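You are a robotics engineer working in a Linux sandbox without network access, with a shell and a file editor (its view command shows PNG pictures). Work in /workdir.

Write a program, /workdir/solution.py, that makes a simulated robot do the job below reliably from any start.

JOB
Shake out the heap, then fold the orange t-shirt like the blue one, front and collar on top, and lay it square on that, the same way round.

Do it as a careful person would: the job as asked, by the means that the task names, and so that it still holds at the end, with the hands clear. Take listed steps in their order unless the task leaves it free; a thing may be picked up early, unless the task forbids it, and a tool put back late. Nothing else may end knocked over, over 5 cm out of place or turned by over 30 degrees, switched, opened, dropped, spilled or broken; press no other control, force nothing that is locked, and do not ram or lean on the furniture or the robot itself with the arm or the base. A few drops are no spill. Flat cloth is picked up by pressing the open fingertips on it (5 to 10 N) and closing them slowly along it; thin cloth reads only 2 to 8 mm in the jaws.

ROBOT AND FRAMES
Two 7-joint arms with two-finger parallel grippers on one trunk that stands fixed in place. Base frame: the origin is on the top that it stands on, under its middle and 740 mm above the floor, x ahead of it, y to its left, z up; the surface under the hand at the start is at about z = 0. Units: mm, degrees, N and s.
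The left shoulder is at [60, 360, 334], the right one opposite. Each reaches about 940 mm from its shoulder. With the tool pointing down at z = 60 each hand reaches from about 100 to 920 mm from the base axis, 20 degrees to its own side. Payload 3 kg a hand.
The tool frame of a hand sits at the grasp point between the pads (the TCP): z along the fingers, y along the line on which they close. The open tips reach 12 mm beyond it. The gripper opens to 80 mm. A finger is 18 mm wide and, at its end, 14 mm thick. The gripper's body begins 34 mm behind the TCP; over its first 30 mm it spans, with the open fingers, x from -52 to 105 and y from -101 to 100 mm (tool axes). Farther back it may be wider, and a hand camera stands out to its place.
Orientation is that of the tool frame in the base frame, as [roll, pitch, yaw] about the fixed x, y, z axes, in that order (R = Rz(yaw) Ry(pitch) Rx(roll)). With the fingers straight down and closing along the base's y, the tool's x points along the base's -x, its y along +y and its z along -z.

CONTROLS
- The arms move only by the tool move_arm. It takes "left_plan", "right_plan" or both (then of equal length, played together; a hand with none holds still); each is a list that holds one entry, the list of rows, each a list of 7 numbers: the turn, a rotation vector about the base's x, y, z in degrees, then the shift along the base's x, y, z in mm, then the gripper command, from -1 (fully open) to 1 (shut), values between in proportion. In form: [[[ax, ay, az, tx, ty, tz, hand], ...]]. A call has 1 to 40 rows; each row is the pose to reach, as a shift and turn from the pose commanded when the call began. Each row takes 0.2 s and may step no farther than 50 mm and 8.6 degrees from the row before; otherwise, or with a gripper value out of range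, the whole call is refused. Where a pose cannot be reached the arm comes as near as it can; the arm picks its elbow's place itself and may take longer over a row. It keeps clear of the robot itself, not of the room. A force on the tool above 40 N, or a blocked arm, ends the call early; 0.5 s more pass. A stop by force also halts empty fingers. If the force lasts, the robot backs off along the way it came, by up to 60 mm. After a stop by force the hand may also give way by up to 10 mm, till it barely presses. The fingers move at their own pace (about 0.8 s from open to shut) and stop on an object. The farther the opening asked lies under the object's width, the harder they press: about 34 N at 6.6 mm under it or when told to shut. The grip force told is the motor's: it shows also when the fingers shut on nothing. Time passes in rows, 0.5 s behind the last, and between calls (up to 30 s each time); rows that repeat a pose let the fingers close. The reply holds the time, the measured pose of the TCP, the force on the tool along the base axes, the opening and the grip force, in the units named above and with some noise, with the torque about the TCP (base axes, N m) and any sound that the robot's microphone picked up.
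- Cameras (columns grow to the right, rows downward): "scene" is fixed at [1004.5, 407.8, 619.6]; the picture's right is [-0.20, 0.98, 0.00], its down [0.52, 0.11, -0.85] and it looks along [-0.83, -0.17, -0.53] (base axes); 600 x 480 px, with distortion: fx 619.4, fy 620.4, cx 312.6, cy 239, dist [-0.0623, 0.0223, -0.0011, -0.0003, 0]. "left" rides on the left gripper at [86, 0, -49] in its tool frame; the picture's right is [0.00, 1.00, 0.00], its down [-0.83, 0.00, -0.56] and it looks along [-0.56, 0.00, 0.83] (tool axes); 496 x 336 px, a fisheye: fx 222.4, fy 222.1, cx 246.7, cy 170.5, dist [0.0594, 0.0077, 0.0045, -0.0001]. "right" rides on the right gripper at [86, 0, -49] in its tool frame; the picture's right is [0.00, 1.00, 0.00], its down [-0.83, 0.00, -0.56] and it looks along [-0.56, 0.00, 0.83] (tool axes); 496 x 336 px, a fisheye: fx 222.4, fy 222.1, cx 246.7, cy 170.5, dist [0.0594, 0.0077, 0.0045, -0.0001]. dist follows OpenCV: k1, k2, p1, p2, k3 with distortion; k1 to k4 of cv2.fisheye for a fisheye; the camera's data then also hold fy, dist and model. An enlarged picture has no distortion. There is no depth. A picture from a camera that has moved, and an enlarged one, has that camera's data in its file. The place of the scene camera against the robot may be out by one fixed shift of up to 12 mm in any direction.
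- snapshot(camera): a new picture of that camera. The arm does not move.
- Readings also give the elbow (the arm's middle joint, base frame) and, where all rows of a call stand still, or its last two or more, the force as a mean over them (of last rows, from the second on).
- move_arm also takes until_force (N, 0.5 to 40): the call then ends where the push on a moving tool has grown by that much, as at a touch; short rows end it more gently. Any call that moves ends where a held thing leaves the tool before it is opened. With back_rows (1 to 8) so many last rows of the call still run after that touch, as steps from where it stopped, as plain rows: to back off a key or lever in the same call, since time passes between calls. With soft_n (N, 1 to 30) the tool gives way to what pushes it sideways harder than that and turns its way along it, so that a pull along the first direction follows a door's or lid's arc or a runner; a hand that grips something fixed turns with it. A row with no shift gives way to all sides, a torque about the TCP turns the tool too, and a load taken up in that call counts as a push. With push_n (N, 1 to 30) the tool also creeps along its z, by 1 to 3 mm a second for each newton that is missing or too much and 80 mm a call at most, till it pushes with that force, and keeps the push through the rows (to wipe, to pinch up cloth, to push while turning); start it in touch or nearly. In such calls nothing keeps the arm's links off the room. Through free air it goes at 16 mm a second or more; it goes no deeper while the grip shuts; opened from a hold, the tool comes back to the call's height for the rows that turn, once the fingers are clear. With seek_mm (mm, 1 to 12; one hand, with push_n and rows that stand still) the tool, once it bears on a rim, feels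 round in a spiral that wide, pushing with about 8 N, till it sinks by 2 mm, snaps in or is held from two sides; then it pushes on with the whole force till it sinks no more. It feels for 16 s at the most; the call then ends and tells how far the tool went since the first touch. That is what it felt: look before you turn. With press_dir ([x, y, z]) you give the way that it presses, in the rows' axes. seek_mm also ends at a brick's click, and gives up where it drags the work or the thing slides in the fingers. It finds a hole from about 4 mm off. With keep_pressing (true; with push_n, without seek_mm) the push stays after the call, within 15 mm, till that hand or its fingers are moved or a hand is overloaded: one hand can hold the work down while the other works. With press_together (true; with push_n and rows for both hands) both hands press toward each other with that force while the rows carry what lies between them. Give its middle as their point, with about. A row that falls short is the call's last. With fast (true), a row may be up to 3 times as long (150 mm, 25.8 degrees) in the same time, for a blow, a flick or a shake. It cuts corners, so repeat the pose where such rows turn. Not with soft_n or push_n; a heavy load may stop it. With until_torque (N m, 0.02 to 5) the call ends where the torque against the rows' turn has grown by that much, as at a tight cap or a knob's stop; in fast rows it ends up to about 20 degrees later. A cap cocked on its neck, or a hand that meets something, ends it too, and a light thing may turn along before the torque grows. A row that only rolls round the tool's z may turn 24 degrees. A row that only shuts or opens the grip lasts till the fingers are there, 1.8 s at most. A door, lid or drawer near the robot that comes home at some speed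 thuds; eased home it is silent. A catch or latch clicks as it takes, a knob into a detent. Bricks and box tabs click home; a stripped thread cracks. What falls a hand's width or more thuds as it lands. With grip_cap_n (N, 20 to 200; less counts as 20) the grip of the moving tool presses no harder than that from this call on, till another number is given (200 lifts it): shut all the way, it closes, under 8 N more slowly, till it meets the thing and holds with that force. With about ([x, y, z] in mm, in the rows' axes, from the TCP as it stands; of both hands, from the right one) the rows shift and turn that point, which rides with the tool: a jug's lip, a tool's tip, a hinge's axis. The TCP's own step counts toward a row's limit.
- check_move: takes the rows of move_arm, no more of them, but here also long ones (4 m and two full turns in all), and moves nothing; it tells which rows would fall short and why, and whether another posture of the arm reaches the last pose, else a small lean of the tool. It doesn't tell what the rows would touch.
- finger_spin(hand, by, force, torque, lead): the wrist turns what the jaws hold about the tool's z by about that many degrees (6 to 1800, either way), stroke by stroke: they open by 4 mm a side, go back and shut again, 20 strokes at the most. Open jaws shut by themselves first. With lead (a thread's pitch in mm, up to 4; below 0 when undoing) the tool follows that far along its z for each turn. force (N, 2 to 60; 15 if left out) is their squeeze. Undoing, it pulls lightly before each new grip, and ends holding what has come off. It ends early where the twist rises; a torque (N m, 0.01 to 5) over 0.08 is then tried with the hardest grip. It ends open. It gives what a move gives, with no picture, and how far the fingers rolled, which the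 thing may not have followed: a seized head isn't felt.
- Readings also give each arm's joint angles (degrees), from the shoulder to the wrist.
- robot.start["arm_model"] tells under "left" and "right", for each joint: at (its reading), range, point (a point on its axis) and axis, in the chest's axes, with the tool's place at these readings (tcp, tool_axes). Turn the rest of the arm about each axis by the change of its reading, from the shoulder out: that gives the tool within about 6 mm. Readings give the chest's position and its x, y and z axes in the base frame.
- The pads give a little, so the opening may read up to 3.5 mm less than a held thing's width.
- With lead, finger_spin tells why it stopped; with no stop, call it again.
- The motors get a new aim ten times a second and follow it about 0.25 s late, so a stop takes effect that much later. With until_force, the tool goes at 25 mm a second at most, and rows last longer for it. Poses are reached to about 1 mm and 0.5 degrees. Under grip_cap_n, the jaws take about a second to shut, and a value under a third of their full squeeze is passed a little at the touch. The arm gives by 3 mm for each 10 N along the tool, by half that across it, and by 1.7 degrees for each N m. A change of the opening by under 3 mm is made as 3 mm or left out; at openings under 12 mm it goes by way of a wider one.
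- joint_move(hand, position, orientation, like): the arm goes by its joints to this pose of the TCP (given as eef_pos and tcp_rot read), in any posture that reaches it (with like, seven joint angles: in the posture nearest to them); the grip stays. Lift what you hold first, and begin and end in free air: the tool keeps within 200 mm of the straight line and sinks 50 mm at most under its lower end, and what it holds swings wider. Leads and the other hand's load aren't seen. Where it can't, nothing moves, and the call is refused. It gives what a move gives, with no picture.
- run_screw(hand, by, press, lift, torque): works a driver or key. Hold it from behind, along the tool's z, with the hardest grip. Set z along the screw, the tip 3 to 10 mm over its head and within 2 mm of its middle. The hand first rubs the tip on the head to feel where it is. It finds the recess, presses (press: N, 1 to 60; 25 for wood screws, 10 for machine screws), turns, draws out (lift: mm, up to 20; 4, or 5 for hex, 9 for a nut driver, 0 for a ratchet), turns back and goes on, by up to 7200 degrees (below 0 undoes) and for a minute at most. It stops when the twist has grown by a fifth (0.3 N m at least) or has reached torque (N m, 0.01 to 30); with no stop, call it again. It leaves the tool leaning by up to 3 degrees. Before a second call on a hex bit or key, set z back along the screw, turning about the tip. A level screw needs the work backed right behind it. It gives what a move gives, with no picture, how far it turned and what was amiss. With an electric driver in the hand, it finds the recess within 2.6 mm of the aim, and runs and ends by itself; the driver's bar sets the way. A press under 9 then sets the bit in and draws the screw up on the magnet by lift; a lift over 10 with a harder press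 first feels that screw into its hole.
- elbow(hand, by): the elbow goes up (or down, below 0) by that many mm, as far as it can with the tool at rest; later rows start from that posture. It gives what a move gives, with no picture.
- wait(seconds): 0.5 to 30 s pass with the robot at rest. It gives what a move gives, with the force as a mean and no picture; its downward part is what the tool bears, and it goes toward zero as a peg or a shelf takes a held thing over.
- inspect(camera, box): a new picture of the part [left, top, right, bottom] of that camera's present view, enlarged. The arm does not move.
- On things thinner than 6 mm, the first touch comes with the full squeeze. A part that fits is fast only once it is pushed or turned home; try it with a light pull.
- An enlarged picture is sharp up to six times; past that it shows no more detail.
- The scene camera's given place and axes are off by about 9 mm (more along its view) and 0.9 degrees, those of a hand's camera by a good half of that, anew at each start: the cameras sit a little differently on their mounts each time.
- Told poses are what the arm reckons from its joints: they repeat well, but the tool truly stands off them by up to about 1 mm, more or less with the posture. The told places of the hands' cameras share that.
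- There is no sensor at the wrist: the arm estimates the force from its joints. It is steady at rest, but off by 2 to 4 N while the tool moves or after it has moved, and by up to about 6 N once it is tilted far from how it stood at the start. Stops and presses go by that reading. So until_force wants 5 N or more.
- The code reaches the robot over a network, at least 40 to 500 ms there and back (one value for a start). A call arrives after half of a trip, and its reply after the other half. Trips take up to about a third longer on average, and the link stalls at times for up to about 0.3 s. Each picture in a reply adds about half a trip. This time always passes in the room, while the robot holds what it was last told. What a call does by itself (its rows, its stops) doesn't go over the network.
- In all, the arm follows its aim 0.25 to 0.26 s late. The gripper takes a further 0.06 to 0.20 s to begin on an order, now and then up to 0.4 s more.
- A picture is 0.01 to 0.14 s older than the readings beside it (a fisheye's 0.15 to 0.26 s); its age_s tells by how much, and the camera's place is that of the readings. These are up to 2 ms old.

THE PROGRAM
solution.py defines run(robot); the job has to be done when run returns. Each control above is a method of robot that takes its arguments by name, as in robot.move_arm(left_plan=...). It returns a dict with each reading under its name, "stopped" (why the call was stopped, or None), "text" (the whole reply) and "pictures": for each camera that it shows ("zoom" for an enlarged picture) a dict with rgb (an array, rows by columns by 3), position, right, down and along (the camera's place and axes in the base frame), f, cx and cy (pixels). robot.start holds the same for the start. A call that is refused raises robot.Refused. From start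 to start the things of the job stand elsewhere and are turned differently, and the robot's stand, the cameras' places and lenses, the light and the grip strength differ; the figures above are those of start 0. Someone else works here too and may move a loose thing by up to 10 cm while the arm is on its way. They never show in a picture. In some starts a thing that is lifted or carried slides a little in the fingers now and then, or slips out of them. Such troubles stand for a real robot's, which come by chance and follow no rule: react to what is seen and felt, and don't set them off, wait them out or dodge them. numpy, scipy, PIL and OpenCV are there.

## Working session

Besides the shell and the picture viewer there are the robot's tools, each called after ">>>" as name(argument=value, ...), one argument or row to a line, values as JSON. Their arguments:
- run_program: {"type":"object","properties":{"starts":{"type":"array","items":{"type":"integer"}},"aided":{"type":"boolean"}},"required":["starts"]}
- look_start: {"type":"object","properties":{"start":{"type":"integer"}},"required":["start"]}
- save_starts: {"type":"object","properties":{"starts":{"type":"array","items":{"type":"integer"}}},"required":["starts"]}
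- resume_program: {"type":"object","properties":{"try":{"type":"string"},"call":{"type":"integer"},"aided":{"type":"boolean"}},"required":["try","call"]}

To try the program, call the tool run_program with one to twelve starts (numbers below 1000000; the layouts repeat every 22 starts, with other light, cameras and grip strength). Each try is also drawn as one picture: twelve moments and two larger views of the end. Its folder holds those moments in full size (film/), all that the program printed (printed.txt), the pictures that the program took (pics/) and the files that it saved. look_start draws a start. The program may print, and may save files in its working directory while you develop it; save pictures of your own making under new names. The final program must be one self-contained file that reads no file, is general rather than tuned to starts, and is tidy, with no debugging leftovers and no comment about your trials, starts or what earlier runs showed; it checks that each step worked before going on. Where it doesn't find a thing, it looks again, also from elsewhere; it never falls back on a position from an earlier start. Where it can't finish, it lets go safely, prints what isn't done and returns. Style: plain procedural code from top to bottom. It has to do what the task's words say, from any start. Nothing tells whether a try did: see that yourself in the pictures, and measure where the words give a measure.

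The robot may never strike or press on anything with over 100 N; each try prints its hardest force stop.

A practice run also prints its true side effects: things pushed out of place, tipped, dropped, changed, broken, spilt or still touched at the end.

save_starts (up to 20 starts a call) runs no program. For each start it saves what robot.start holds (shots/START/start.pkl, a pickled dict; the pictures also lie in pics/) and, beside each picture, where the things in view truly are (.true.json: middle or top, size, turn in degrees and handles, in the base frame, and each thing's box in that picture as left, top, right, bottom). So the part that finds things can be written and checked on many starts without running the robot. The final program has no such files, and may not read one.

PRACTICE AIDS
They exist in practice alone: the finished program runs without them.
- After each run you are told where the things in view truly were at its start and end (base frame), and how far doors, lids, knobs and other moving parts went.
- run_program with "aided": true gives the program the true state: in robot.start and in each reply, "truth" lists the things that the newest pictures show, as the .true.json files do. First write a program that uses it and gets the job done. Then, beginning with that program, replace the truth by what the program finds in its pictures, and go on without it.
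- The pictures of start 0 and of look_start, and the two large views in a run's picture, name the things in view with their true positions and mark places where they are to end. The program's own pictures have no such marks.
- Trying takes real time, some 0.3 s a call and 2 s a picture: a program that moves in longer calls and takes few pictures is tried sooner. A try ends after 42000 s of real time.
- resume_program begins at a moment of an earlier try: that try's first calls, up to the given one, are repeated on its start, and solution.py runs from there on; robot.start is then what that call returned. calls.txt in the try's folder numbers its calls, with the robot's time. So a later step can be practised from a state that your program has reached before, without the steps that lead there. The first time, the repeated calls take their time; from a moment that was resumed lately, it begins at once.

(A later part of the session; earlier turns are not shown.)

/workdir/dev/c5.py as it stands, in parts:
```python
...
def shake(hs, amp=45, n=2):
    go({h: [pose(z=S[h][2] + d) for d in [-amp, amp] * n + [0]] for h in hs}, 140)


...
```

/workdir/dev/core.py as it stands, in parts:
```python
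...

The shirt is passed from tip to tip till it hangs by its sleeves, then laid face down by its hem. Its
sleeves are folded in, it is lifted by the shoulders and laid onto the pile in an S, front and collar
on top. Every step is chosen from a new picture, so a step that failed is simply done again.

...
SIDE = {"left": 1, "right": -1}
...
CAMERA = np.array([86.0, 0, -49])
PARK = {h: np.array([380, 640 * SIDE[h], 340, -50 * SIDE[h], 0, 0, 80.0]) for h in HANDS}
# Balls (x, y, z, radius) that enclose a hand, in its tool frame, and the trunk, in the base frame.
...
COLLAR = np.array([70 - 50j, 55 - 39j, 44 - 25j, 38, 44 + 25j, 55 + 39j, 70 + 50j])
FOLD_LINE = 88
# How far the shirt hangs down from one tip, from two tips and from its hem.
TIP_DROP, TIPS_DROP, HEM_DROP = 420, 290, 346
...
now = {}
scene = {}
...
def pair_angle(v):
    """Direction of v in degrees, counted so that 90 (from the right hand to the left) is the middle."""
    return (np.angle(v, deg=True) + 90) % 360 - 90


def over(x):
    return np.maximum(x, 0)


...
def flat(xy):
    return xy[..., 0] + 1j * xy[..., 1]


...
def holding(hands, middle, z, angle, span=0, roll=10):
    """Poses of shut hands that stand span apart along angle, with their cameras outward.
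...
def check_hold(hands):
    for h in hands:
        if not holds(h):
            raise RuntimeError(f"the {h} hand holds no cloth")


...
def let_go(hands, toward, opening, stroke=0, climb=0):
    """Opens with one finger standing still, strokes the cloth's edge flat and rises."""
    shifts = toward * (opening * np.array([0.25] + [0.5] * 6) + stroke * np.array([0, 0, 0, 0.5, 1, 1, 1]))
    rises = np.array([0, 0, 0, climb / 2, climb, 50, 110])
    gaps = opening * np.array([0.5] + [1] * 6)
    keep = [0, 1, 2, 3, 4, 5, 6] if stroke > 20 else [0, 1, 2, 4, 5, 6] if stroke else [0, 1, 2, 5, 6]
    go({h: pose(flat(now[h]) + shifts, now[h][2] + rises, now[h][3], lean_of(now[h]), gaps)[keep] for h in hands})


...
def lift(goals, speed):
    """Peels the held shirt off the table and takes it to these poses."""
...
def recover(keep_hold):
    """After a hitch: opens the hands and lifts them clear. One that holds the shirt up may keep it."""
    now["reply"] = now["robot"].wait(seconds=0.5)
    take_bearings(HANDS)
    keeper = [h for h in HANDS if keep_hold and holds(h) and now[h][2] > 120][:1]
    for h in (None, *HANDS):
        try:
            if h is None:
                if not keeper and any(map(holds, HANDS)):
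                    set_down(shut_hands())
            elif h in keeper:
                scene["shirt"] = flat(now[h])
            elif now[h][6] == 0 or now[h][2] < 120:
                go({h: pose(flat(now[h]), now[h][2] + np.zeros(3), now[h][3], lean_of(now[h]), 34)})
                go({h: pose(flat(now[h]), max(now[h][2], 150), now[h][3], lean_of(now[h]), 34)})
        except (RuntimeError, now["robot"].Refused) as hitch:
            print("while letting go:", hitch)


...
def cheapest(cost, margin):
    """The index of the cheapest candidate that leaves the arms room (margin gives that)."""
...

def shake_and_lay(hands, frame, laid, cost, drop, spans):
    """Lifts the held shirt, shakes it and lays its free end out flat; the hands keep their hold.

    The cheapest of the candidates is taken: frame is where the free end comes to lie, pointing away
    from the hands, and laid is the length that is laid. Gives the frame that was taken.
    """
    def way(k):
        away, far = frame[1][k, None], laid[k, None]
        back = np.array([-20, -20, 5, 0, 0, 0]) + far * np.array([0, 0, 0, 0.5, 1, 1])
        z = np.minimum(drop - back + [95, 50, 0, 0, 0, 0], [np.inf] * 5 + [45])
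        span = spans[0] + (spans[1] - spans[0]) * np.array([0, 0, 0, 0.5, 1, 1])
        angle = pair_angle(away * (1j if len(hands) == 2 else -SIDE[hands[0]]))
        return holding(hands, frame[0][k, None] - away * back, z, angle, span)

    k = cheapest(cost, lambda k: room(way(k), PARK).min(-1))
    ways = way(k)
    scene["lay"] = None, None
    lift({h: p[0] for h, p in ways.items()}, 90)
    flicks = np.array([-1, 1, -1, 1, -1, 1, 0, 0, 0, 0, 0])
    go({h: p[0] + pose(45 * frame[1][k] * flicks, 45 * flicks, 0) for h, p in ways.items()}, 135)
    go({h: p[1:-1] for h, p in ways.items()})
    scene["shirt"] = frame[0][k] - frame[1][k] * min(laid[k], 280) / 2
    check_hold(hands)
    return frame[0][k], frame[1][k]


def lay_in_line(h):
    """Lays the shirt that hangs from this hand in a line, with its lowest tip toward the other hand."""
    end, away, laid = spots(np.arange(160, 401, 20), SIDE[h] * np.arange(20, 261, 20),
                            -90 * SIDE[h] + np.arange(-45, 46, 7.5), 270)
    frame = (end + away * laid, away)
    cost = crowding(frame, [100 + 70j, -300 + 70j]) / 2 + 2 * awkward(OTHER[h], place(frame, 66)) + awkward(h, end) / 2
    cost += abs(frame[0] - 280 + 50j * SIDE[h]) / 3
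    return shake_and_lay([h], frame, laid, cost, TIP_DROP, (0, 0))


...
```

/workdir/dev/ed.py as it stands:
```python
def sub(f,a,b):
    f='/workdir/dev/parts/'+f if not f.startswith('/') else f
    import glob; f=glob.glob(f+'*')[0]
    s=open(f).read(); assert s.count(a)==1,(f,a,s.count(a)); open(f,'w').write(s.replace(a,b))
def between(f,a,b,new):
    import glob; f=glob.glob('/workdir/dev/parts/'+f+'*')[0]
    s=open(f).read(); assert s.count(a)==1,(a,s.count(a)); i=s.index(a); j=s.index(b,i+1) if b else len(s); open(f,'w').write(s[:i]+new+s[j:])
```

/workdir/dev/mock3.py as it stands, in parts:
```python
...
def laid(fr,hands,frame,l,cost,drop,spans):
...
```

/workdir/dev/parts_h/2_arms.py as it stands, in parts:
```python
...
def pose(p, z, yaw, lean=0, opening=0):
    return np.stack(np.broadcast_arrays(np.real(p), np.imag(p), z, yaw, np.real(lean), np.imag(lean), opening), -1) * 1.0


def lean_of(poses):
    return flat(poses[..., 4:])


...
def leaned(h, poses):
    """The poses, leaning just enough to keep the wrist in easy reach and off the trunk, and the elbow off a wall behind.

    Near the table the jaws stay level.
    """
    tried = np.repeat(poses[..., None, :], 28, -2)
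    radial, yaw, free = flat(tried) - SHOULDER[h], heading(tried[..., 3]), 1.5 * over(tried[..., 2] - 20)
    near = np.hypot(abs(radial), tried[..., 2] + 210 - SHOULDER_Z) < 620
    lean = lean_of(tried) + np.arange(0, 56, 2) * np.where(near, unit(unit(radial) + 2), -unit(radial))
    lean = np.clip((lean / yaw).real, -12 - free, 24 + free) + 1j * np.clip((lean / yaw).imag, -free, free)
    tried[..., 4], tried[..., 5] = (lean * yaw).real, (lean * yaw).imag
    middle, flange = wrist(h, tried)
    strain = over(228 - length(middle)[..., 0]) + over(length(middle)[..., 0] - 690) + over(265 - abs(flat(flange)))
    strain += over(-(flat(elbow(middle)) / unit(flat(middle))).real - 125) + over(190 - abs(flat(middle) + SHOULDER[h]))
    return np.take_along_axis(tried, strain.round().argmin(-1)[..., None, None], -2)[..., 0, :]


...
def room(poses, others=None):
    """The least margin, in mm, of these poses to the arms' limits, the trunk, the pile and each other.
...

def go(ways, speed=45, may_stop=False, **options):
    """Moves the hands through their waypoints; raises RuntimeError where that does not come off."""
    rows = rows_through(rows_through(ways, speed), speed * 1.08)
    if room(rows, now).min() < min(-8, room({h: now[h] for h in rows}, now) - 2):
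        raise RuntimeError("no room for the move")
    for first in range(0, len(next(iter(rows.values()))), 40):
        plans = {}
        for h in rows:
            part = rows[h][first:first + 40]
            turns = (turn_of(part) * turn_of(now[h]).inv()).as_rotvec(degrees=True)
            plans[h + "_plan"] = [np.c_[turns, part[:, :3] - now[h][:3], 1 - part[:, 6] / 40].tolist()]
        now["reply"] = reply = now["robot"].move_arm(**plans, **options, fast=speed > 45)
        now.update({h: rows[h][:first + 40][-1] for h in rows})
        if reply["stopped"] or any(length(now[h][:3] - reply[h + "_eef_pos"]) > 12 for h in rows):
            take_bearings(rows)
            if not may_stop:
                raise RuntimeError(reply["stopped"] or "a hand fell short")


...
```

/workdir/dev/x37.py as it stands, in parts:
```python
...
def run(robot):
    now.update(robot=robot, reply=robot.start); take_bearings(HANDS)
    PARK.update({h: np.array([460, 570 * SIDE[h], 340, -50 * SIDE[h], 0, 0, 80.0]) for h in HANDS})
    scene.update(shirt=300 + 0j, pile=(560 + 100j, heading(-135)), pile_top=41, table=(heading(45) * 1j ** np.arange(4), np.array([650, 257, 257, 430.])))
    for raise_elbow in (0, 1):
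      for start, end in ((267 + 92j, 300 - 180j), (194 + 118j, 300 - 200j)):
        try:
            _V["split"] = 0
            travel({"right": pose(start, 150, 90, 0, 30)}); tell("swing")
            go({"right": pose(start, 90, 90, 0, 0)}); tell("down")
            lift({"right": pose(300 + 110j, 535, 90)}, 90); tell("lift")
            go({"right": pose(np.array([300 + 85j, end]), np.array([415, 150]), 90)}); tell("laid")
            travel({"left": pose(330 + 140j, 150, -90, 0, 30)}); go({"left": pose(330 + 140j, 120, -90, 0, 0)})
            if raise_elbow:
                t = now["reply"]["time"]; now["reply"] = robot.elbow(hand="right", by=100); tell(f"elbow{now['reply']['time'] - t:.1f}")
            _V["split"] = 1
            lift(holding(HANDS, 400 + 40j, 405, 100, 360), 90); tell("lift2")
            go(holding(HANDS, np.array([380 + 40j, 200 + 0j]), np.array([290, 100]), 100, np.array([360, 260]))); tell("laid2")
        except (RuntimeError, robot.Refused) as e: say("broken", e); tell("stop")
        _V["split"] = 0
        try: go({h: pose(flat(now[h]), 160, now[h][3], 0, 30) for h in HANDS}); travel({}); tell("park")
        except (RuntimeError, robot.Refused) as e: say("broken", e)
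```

```bash
cd /workdir && cat fold.py && ls runs | tail -60 && cat dev/mock3.py && cat mockall.sh
```

```text
# fold.py <try> [starts] : per start: hem lay, after sleeves, hang, laid, done(z zoom)
from lib0 import *
import sys,glob,re,os
T=sys.argv[1]; S=sys.argv[2].split(',') if len(sys.argv)>2 and sys.argv[2] else None; N=int(sys.argv[3]) if len(sys.argv)>3 else 270
ims=[]
def tile(f,tag,crop=0):
    o=np.zeros((N,N,3),'u1')
    if f and os.path.exists(f):
        i=np.array(Image.open(f).convert('RGB'))
        if crop: i=i[crop:-crop,crop:-crop]
        k=N/max(i.shape[:2]); i=cv2.resize(i,None,fx=k,fy=k,interpolation=cv2.INTER_AREA if k<1 else cv2.INTER_CUBIC); o[:i.shape[0],:i.shape[1]]=i[:N,:N]
    ims.append(cv2.putText(o,tag,(3,14),0,.5,(255,255,0),1))
for d in sorted(glob.glob(f'runs/{T}_*')):
    s=d.split('start')[-1]
    if S and s not in S: continue
    L=[(int(a),b) for a,b in re.findall(r'^L(\d+) .*step=(\w+)',open(d+'/log.txt').read(),re.M)]
    for j,(n,st) in enumerate(L):
        if st=='folded' and L[j-1][1]!='folded':
            h=max(m for m,t in L[:j] if t=='hem') if any(t=='hem' for m,t in L[:j]) else 1
            k=sum(1 for i in range(j) if L[i][1]=='folded' and L[i-1][1]!='folded')
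            tile(f'{d}/v_{h:02d}.png',f'{s} L{h}',40); tile(f'{d}/v_{n-1:02d}.png',f'L{n-1}',40)
            for w in ('hang','laid'):
                x=sorted(glob.glob(f'{d}/x_*{w}.png')); tile(x[k] if len(x)>k else None,w)
            tile(f'{d}/z_{n:02d}.png',f'L{n}')
grid(ims,5)
029_start49
029_start50
029_start51
029_start53
029_start56
029_start58
029_start63
030_start274
031_start50
032_start296
032_start66
032_start67
032_start68
032_start69
032_start71
032_start72
032_start73
032_start75
032_start78
032_start80
032_start85
033_start296
034_start100
034_start102
034_start107
034_start318
034_start88
034_start89
034_start90
034_start91
034_start92
034_start93
034_start95
034_start97
035_start132
035_start133
035_start134
035_start135
035_start136
035_start137
035_start139
035_start141
035_start144
035_start146
035_start151
035_start340
036_start154
036_start157
036_start158
036_start159
036_start161
036_start162
036_start163
036_start165
036_start166
036_start168
036_start169
036_start170
037_start184
037_start191
# scripted cloth + IK check for the v2 program: mock3.py <layout> [variant]
import sys,os,pickle,numpy as np,cv2,shutil
from scipy.spatial.transform import Rotation as Rot
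sys.path.insert(0,'/workdir/dev'); sys.path.insert(0,'/workdir'); import cal
from dry import Dry
from lib0 import project
L=int(sys.argv[1]); VAR=int(sys.argv[2]) if len(sys.argv)>2 else 0
d=f'/tmp/mock/{L}_{VAR}'; shutil.rmtree(d,ignore_errors=True); os.makedirs(d); os.chdir(d); os.environ['MOCKDIR']=d; os.environ['LIMIT']='700'
G={}; exec(compile(open('/workdir/solution.py').read(),'solution.py','exec'),G)
SC=pickle.load(open('/workdir/dev/scenes.pkl','rb'))[L]
place,mirrored,flat,unit,local=G['place'],G['mirrored'],G['flat'],G['unit'],G['local']
C={'poly':SC['heap']+np.exp(1j*np.arange(14)*np.pi/7)*np.tile([105,80],7),'daisy':None,'tips':0,'hem':0,'line':0}
def dense(p): return np.concatenate([np.linspace(a,b,12) for a,b in zip(p,np.roll(p,-1))])
class M(Dry):
    def __init__(s,i): super().__init__(i,G['say']); s.sv=cal.survey(i)
    def move_arm(s,**k):
        r=super().move_arm(**k)
        for h in ('left','right'): s.r[h+'_opening']=r[h+'_opening']=max(r[h+'_opening'],5)
        return r
    def snapshot(s,camera):
        s.r['time']+=.4; s.n+=1
        for k,(h,p) in enumerate(s.sv):
            if h==camera: s.sv.pop(k); return {'pictures':{camera:p}}
        p=dict(s.start['pictures'][camera]); R=Rot.from_euler('xyz',s.r[camera+'_tcp_rot'],degrees=True)
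        p['position']=list(np.array(s.r[camera+'_eef_pos'])+R.apply([86,0,-49]));p['right']=R.apply([0,1,0]);p['down']=R.apply([-.828,0,-.561]);p['along']=R.apply([-.561,0,.828])
        q=G['corrected']({**p,'hand':camera})
        im=np.zeros_like(p['rgb']); im[:]=(130,90,55)
        def fill(poly,z,c):
            u,v,_=project(q,G['in_space'](poly,z)); cv2.fillPoly(im,[(np.c_[u,v]*16).astype('i4')],c,cv2.LINE_8,4)
        fill(dense(place(SC['pile'],mirrored(G['FOLDED']))),35,(55,75,95))
        P=dense(C['poly']); fill(P,G['height'](P)+4,(150,78,48))
        if C['daisy'] is not None: P=C['daisy']+43*np.exp(1j*np.arange(20)*np.pi/10); fill(P,G['height'](P)+4,(160,150,135))
        p['rgb']=im
        return {'pictures':{camera:p}}
def laid(fr,hands,frame,l,cost,drop,spans):
    now=G['now']; back=min(local(fr,np.mean([flat(now[h]) for h in hands])).real-50,-150); C['daisy']=None
    def cut(P): q=local(fr,dense(P)); return place(fr,np.maximum(q.real,back)+1j*q.imag)
    if drop==420:
        C['line']+=1; s=-30 if C['line']==1 else 85
        C['poly']=place(fr,np.array([s,s-50+45j,-290+50j,-290-50j,s-60-55j]))
    elif drop==290:
        C['tips']+=1
        if C['tips']==1:
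            side=-1 if VAR else 1
            S=mirrored(G['TOP']+G['SLEEVE']+[-372+143j]); f=(0,G['heading'](-36*side)); P=place(f,S); P=P-P.real.max()-1j*place(f,-145).imag
            C['poly']=cut(place(fr,P)); C['daisy']=None
        else: C['poly']=cut(place(fr,mirrored([0,143j,-200+143j,-260+180j])))
    else:
        C['hem']+=1; C['fr']=fr
        C['poly']=cut(place(fr,mirrored(G['TOP']+[-75+185j,-160+185j,-170+146j,-372+143j])))
        if VAR and C['hem']==1: C['daisy']=place(fr,-140)
G['_wrap']('shake_and_lay',laid)
def half(r,fr): C['fr']=fr; C['daisy']=None; C['poly']=place(fr,mirrored(G['TOP']+[-75+185j,-160+185j,-170+146j,-191+143j]))
G['_wrap']('fold_hem',half)
def sleeve(r,shirt,frame,s):
    q=local(C['fr'],C['poly']); lim=88; C['poly']=place(C['fr'],q.real+1j*s*np.minimum(q.imag*s,lim))
G['_wrap']('fold_sleeve',sleeve)
def packet(fr): C['poly']=place(fr,mirrored([88,97+48j,82+84j,-96+82j,-96])); C['daisy']=place(fr,-48)
def lg(r,hands,toward,*a):
    if len(hands)==2 and G['_V']['tag']=='folded': packet((G['scene']['shirt'],toward))
G['_wrap']('let_go',lg); G['_wrap']('carry',lambda *a: packet(G['scene']['pile']))
G['run'](M(L)); print(open('log.txt').read())
#!/bin/bash
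cd /workdir
for f in ${FACES:-0 1}; do for l in ${@:-0 1 2 3 5 6 7 9 10 12 14 19}; do echo "$l $f"; done; done | xargs -P2 -L1 sh -c 'timeout 500 python3 dev/mock3.py $0 $1 > /tmp/mock_$0_$1.txt 2>&1'
for f in ${FACES:-0 1}; do for l in ${@:-0 1 2 3 5 6 7 9 10 12 14 19}; do echo "== $l $f: $(grep -o 'step=[a-zX]*' /tmp/mock_${l}_$f.txt | cut -c6- | tr '\n' ' ') $(grep ^end /tmp/mock_${l}_$f.txt)"; grep -E '!!|broken|Error|Not done|letting' /tmp/mock_${l}_$f.txt | cut -c1-170 | uniq | head -4; done; done
```

```bash
cd /workdir && python3 fold.py 034 2>&1 | tail -5
```

```text
(no output)
```

View /tmp/m.png

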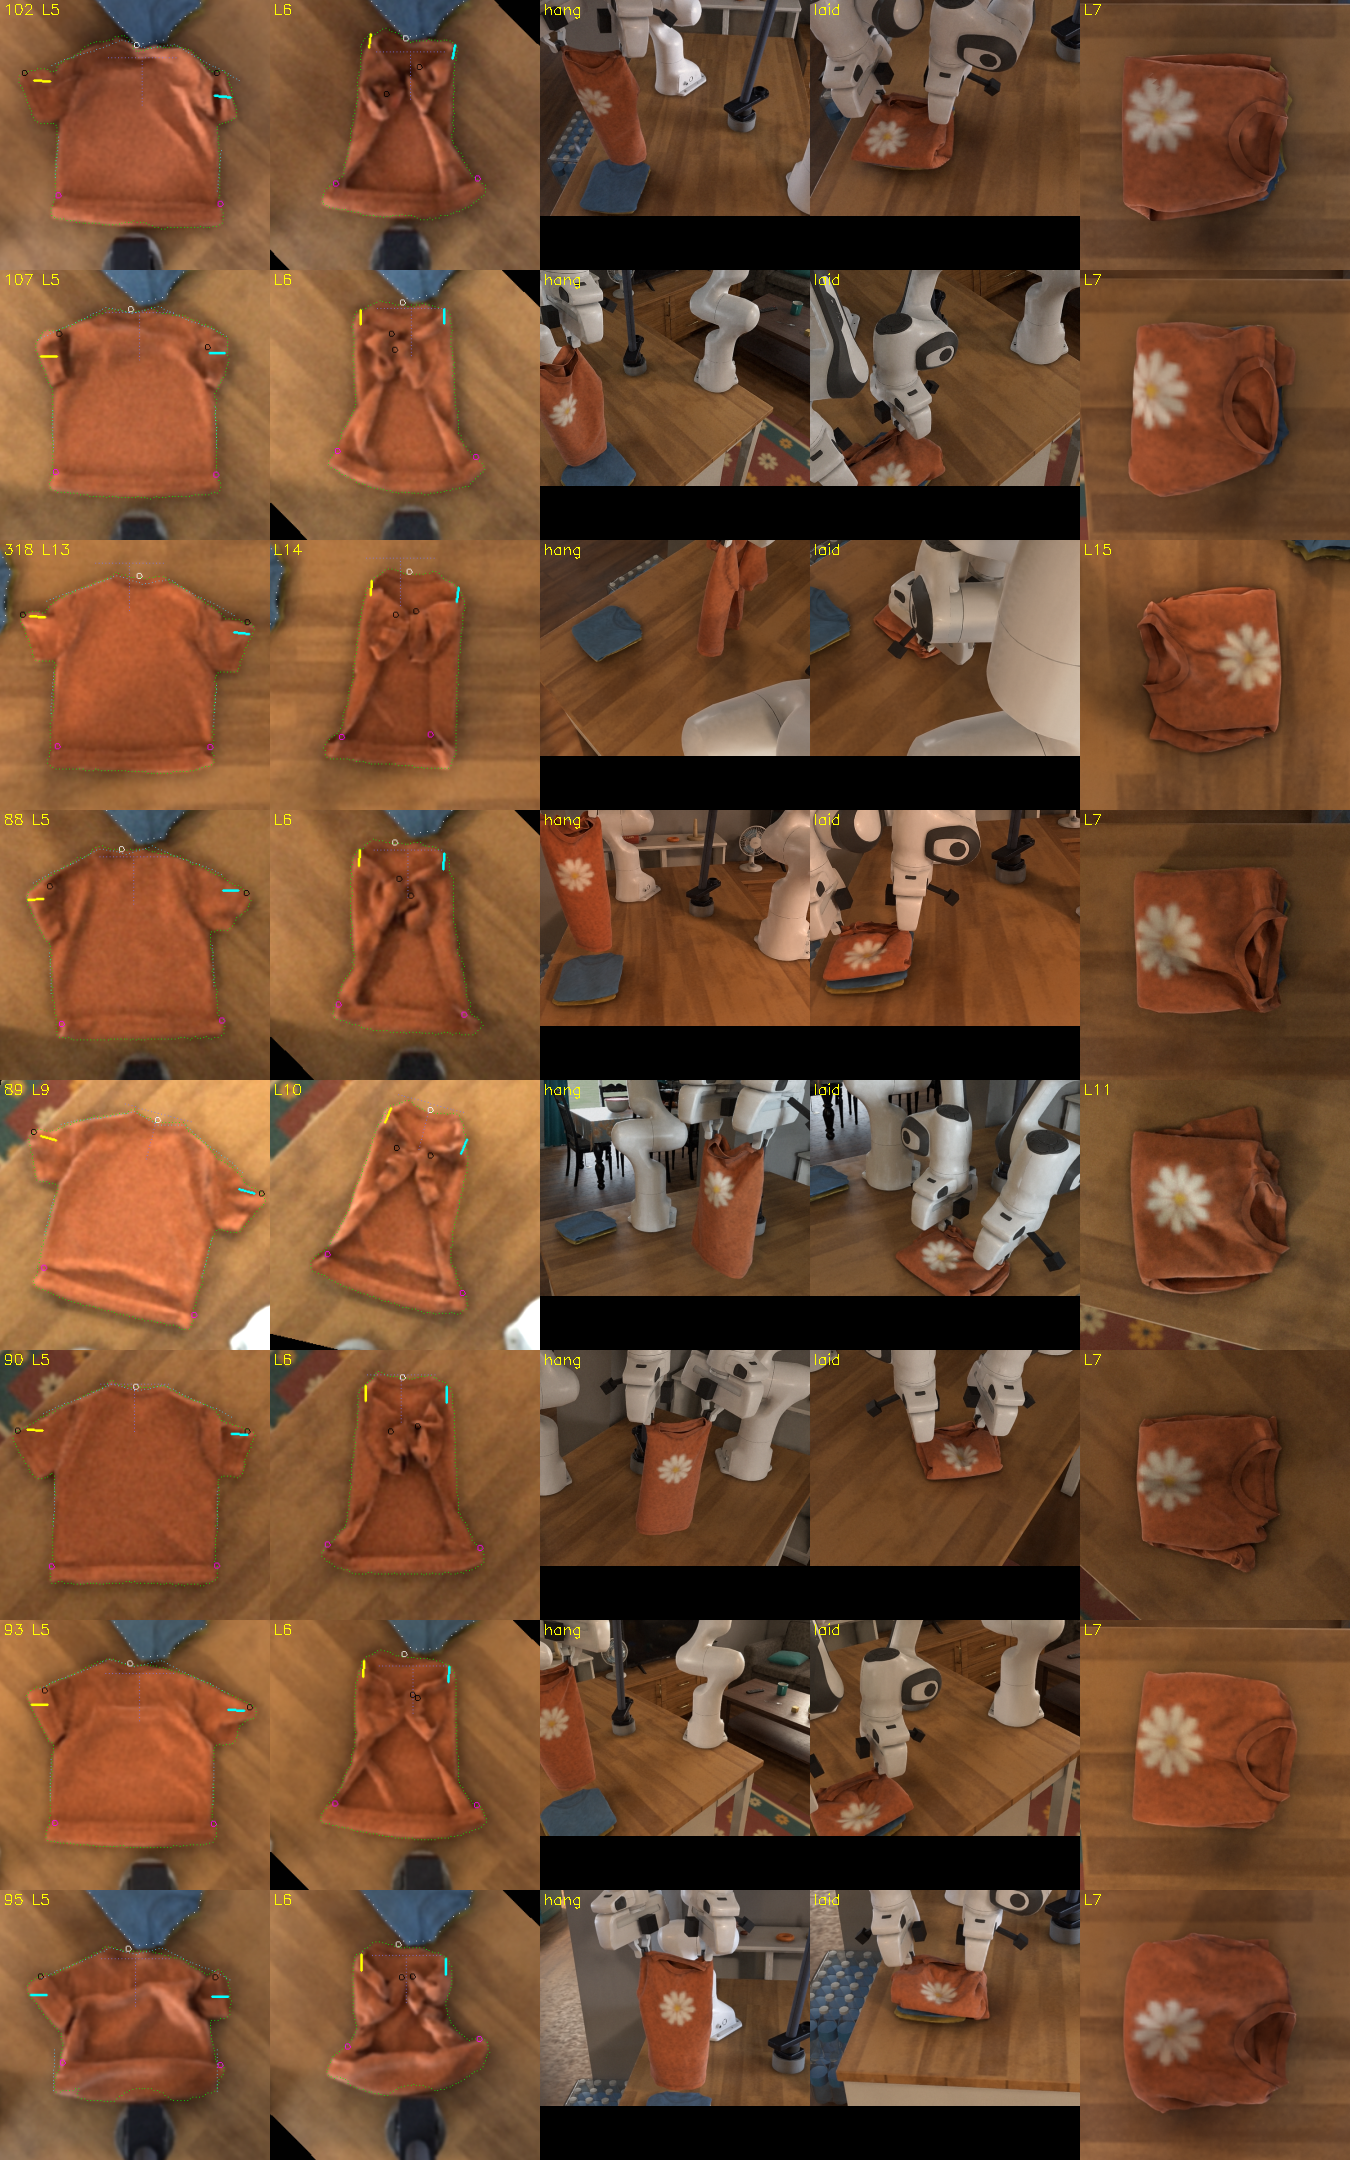

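```bash
cd /workdir
cp dev/parts_v2/6_fold.py dev/parts/6_fold.py && cat dev/ed.py; cat dev/t7.py; cat dev/dry.py | head -70
```

```text
def sub(f,a,b):
    f='/workdir/dev/parts/'+f if not f.startswith('/') else f
    import glob; f=glob.glob(f+'*')[0]
    s=open(f).read(); assert s.count(a)==1,(f,a,s.count(a)); open(f,'w').write(s.replace(a,b))
def between(f,a,b,new):
    import glob; f=glob.glob('/workdir/dev/parts/'+f+'*')[0]
    s=open(f).read(); assert s.count(a)==1,(a,s.count(a)); i=s.index(a); j=s.index(b,i+1) if b else len(s); open(f,'w').write(s[:i]+new+s[j:])
# hem-lay candidates per layout
import pickle,sys,numpy as np
G={}; exec(open('/workdir/dev/core.py').read(),G); globals().update(G)
SC=pickle.load(open('/workdir/dev/scenes.pkl','rb'))
now.update({h:PARK[h].copy() for h in HANDS})
for L in map(int,sys.argv[1:]):
    scene.update({k:v for k,v in SC[L].items()})
    frame, laid, c0 = toward_trunk(HEM_DROP - 6)
    c1=crowding(frame, [5, 16 + 76j, -50 + 175j, -100 + 205j, -170 + 185j, -250 + 145j]); c2= pair_cost(frame, -40 + 72j)
    c3= sum(np.minimum(*(awkward(h, place(frame, -102 + s)) for h in HANDS)) for s in (160j, -160j))
    cost=c0+c1+c2+c3
    print(L,'pile',np.round(scene['pile'][0]),round(np.angle(scene['pile'][1],deg=True)))
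    def way(k):
        away, far = frame[1][k, None], laid[k, None]
        back = np.array([-20, -20, 5, 0, 0, 0]) + far * np.array([0, 0, 0, 0.5, 1, 1])
        z = np.minimum(HEM_DROP - back + [95, 50, 0, 0, 0, 0], [np.inf] * 5 + [45])
        return holding(HANDS, frame[0][k, None] - away * back, z, pair_angle(away*1j), HEM_SPAN+0*back)
    ks=np.argsort(cost)[:1600]; sp=room(way(ks),PARK).min(-1); n=0
    for i,k in enumerate(ks):
        if i<2 or (sp[i]>6 and n<4):
            n+=sp[i]>6; print('  ',i,np.round(frame[0][k]),round(np.angle(frame[1][k],deg=True)),'laid',laid[k],'cost',round(cost[k]),'=',round(c0[k]),round(c1[k]),round(c2[k]),round(c3[k]),'spare',round(sp[i]))
# dry run of solution.py (an experiment) with a robot that only follows; reports IK trouble
import sys,os,pickle,json,numpy as np,shutil
from scipy.spatial.transform import Rotation as Rot
sys.path.insert(0,'/workdir/dev'); import kin
class Refused(Exception): pass
class Dry:
    Refused=Refused
    def __init__(s,i,say):
        s.start=pickle.load(open(f'/workdir/shots/{i}/start.pkl','rb')); s.say=say
        s.r=dict(s.start); s.r['pictures']={}; s.q={h:s.start[h+'_joint angles'] for h in ('left','right')}; s.n=0
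    def gaps(s,Q,n,bad=''):
        g=gp=999
        for i in range(n):
            sp=[kin.spheres(h,Q[h][i] if h in Q else s.q[h]) for h in ('left','right')]
            if kin.gap(*sp)<g:
                D=np.linalg.norm(sp[0][:,None,:3]-sp[1][None,:,:3],axis=2)-sp[0][:,None,3]-sp[1][None,:,3]; a,b=np.unravel_index(D.argmin(),D.shape)
                info=f"row {i}/{n} {list(Q)} L{a}{sp[0][a,:3].round()} R{b}{sp[1][b,:3].round()} q3 {[int((Q[h][i] if h in Q else s.q[h])[2]) for h in ('left','right')]}"
            g=min(g,kin.gap(*sp)); gp=min(gp,kin.gap(sp[0],kin.POLE),kin.gap(sp[1],kin.POLE))
        if bad or g<5 or gp<10: s.say(f'!! call {s.n} gap {g:.0f} pole {gp:.0f}',bad,info)
    def move_arm(s,left_plan=None,right_plan=None,fast=False,**kw):
        n=None; Q={}; s.n+=1; bad=''
        assert not(fast and 'push_n' in kw)
        for h,p in (('left',left_plan),('right',right_plan)):
            if p is None: continue
            json.dumps([p,fast,kw])
            a=np.array(p[0]); assert 1<=len(a)<=40 and a.shape[1]==7 and n in (None,len(a)); n=len(a)
            assert np.abs(a[:,6]).max()<=1,a[:,6]
            b=np.vstack([np.zeros(7),a]); k=3 if fast else 1
            assert np.linalg.norm(np.diff(b[:,3:6],axis=0),axis=1).max()<=50*k,'step'
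            R=Rot.from_rotvec(b[:,:3],degrees=True)
            assert np.degrees((R[1:]*R[:-1].inv()).magnitude()).max()<=8.6*k,'turn'
            Q[h]=[]; R0=Rot.from_euler('xyz',s.r[h+'_tcp_rot'],degrees=True)
            for i in range(n):
                s.q[h],e,ea,mg=kin.ik(h,np.array(s.r[h+'_eef_pos'])+a[i,3:6],(R[i+1]*R0).as_matrix(),s.q[h],9); Q[h].append(s.q[h])
                if e>3 or ea>2: bad=f' REACH {h} row {i} {np.round(np.array(s.r[h+"_eef_pos"])+a[i,3:6])} e={e:.0f} {ea:.0f} q={np.round(s.q[h])}'
            s.r[h+'_eef_pos']=[round(float(v),1) for v in np.array(s.r[h+'_eef_pos'])+a[-1,3:6]]
            s.r[h+'_tcp_rot']=list((R[-1]*R0).as_euler('xyz',degrees=True))
            s.r[h+'_opening']=max(4,40*(1-a[-1,6])); s.r[h+'_joint angles']=list(s.q[h])
        s.gaps(Q,n,bad)
        s.r['time']=round(s.r['time']+.2*n+.7,1); s.r['stopped']=None
        return dict(s.r)
    def joint_move(s,hand,position,orientation,like):
        json.dumps([position,orientation,like]); s.n+=1
        q,e,ea,mg=kin.ik(hand,np.array(position),Rot.from_euler('xyz',orientation,degrees=True).as_matrix(),like,30)
        s.gaps({hand:np.linspace(s.q[hand],q,10)},10,f' JM REACH {hand} {np.round(position)} {e:.0f} {ea:.0f} {np.round(q)}' if e>3 or ea>2 else '')
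        s.q[hand]=q; s.r[hand+'_eef_pos']=[round(v,1) for v in position]; s.r[hand+'_tcp_rot']=orientation; s.r[hand+'_joint angles']=list(q)
        s.r['time']=round(s.r['time']+2.4,1); s.r['stopped']=None
        return dict(s.r)
    def elbow(s,hand,by): return dict(s.r)
    def wait(s,seconds): s.r['time']+=seconds+.3; return dict(s.r)
    def snapshot(s,camera): return {'pictures':{camera:s.start['pictures'][camera]}}
    def inspect(s,camera,box): return {'pictures':{'zoom':s.start['pictures'][camera]}}
if __name__=='__main__':
    d='/tmp/mock/dry'; shutil.rmtree(d,ignore_errors=True); os.makedirs(d); os.chdir(d); os.environ['MOCKDIR']=d
    G={}; exec(compile(open('/workdir/solution.py').read(),'solution.py','exec'),G)
    G['run'](Dry(int(sys.argv[1]) if len(sys.argv)>1 else 10,G['say']))
    for l in open('log.txt'):
        if not l.startswith(('down','pinched')): print(l.rstrip()[:150])
```

```bash
cd /workdir && cat > /tmp/e.py <<'E'
import sys; sys.path.insert(0,'/workdir/dev')
from ed import *
sub('1_','np.array([380, 640 * SIDE[h], 340,','np.array([460, 570 * SIDE[h], 340,')
sub('1_','''The shirt is passed from tip to tip till it hangs by its sleeves, then laid face down by its hem. Its
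sleeves are folded in, it is lifted by the shoulders and laid onto the pile in an S, front and collar
on top.''','''The shirt is passed from tip to tip till it hangs by its sleeves, then laid face down by its hem. Its
sleeves and the hem's corners are folded in, it is lifted by the shoulders and laid onto the pile in an
S, front and collar on top.''')
sub('1_','FOLD_LINE = 88\n','''# How far from the shirt's middle its sides are folded, and how far below its top the shoulders are held.
FOLD_LINE, INSET = 88, 35
''')
sub('2_','.real - 125)','.real - 85)')
sub('2_','''def go(ways, speed=45, may_stop=False, **options):''','''def go(ways, speed=45, may_stop=False, anyway=False, **options):''')
sub('2_','''    if room(rows, now).min() < min(-8,''','''    if not anyway and room(rows, now).min() < min(-8,''')
sub('4_','''lean_of(now[h]), gaps)[keep] for h in hands})''','''lean_of(now[h]), gaps)[keep] for h in hands}, anyway=True)''')
sub('4_','''now[h][3], lean_of(now[h]), 34)})
                go({h: pose(flat(now[h]), max(now[h][2], 150), now[h][3], lean_of(now[h]), 34)})''','''now[h][3], lean_of(now[h]), 34)}, anyway=True)
                go({h: pose(flat(now[h]), max(now[h][2], 150), now[h][3], lean_of(now[h]), 34)})''')

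between('5_','def shake_and_lay','def lay_in_line','''def shake_and_lay(hands, frame, laid, cost, drop, spans, taut=0):
    """Lifts the held shirt, shakes it and lays its free end out flat; the hands keep their hold.

    The cheapest of the candidates is taken: frame is where the free end comes to lie, pointing away
    from the hands, and laid is the length that is laid. Gives the frame that was taken.
    """
    def way(k):
        away, far = frame[1][k, None], laid[k, None]
        back = np.array([-20, -65, 25, -20, 5, 0, 0, 0]) + far * np.array([0, 0, 0, 0, 0, 0.5, 1, 1])
        z = drop - back + taut * over(back) + [95, 95, 95, 50, 0, 0, 0, 0]
        z[..., -1] = np.minimum(z[..., -1], 45)
        span = spans[0] + (spans[1] - spans[0]) * np.array([0, 0, 0, 0, 0, 0.5, 1, 1])
        angle = pair_angle(away * (1j if len(hands) == 2 else -SIDE[hands[0]]))
        return holding(hands, frame[0][k, None] - away * back, z, angle, span)

    k = cheapest(cost, lambda k: (room(way(k), PARK) + [0, 10, 10, 0, 0, 0, 0, 0]).min(-1))
    ways = way(k)
    scene["lay"] = None, None
    lift({h: p[0] for h, p in ways.items()}, 90)
    for h, p in ways.items():
        p[0, 6] = 0
    shake({h: p[[2, 1, 2, 1, 2, 1, 0]] for h, p in ways.items()})
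    go({h: p[3:-1] for h, p in ways.items()})
    scene["shirt"] = frame[0][k] - frame[1][k] * min(laid[k], 280) / 2
    check_hold(hands)
    return frame[0][k], frame[1][k]


''')
E
sed -n '/^def rows_through/,/^def go/p' dev/parts/2_arms.py | head -20
```

```text
def rows_through(ways, speed):
    """Rows from the present poses through the waypoints, in steps of at most speed mm."""
    stops = {h: np.vstack([now[h], leaned(h, np.array(way, ndmin=2))]) for h, way in ways.items()}
    legs = np.array([np.diff(s, axis=0) for s in stops.values()])
    need = np.maximum(length(legs[..., :3]) / speed, length(legs[..., 3:6]) / (speed / 6))
    counts = np.ceil(need.max(0)[:, 0]).astype(int)
    rows = {}
    for h, s in stops.items():
        rows[h] = np.vstack([np.linspace(a, b, n + 1)[1:] for a, b, n in zip(s, s[1:], counts)])
        rows[h][:, 6] = np.repeat(s[1:, 6], counts)
    return rows


def go(ways, speed=45, may_stop=False, **options):
```

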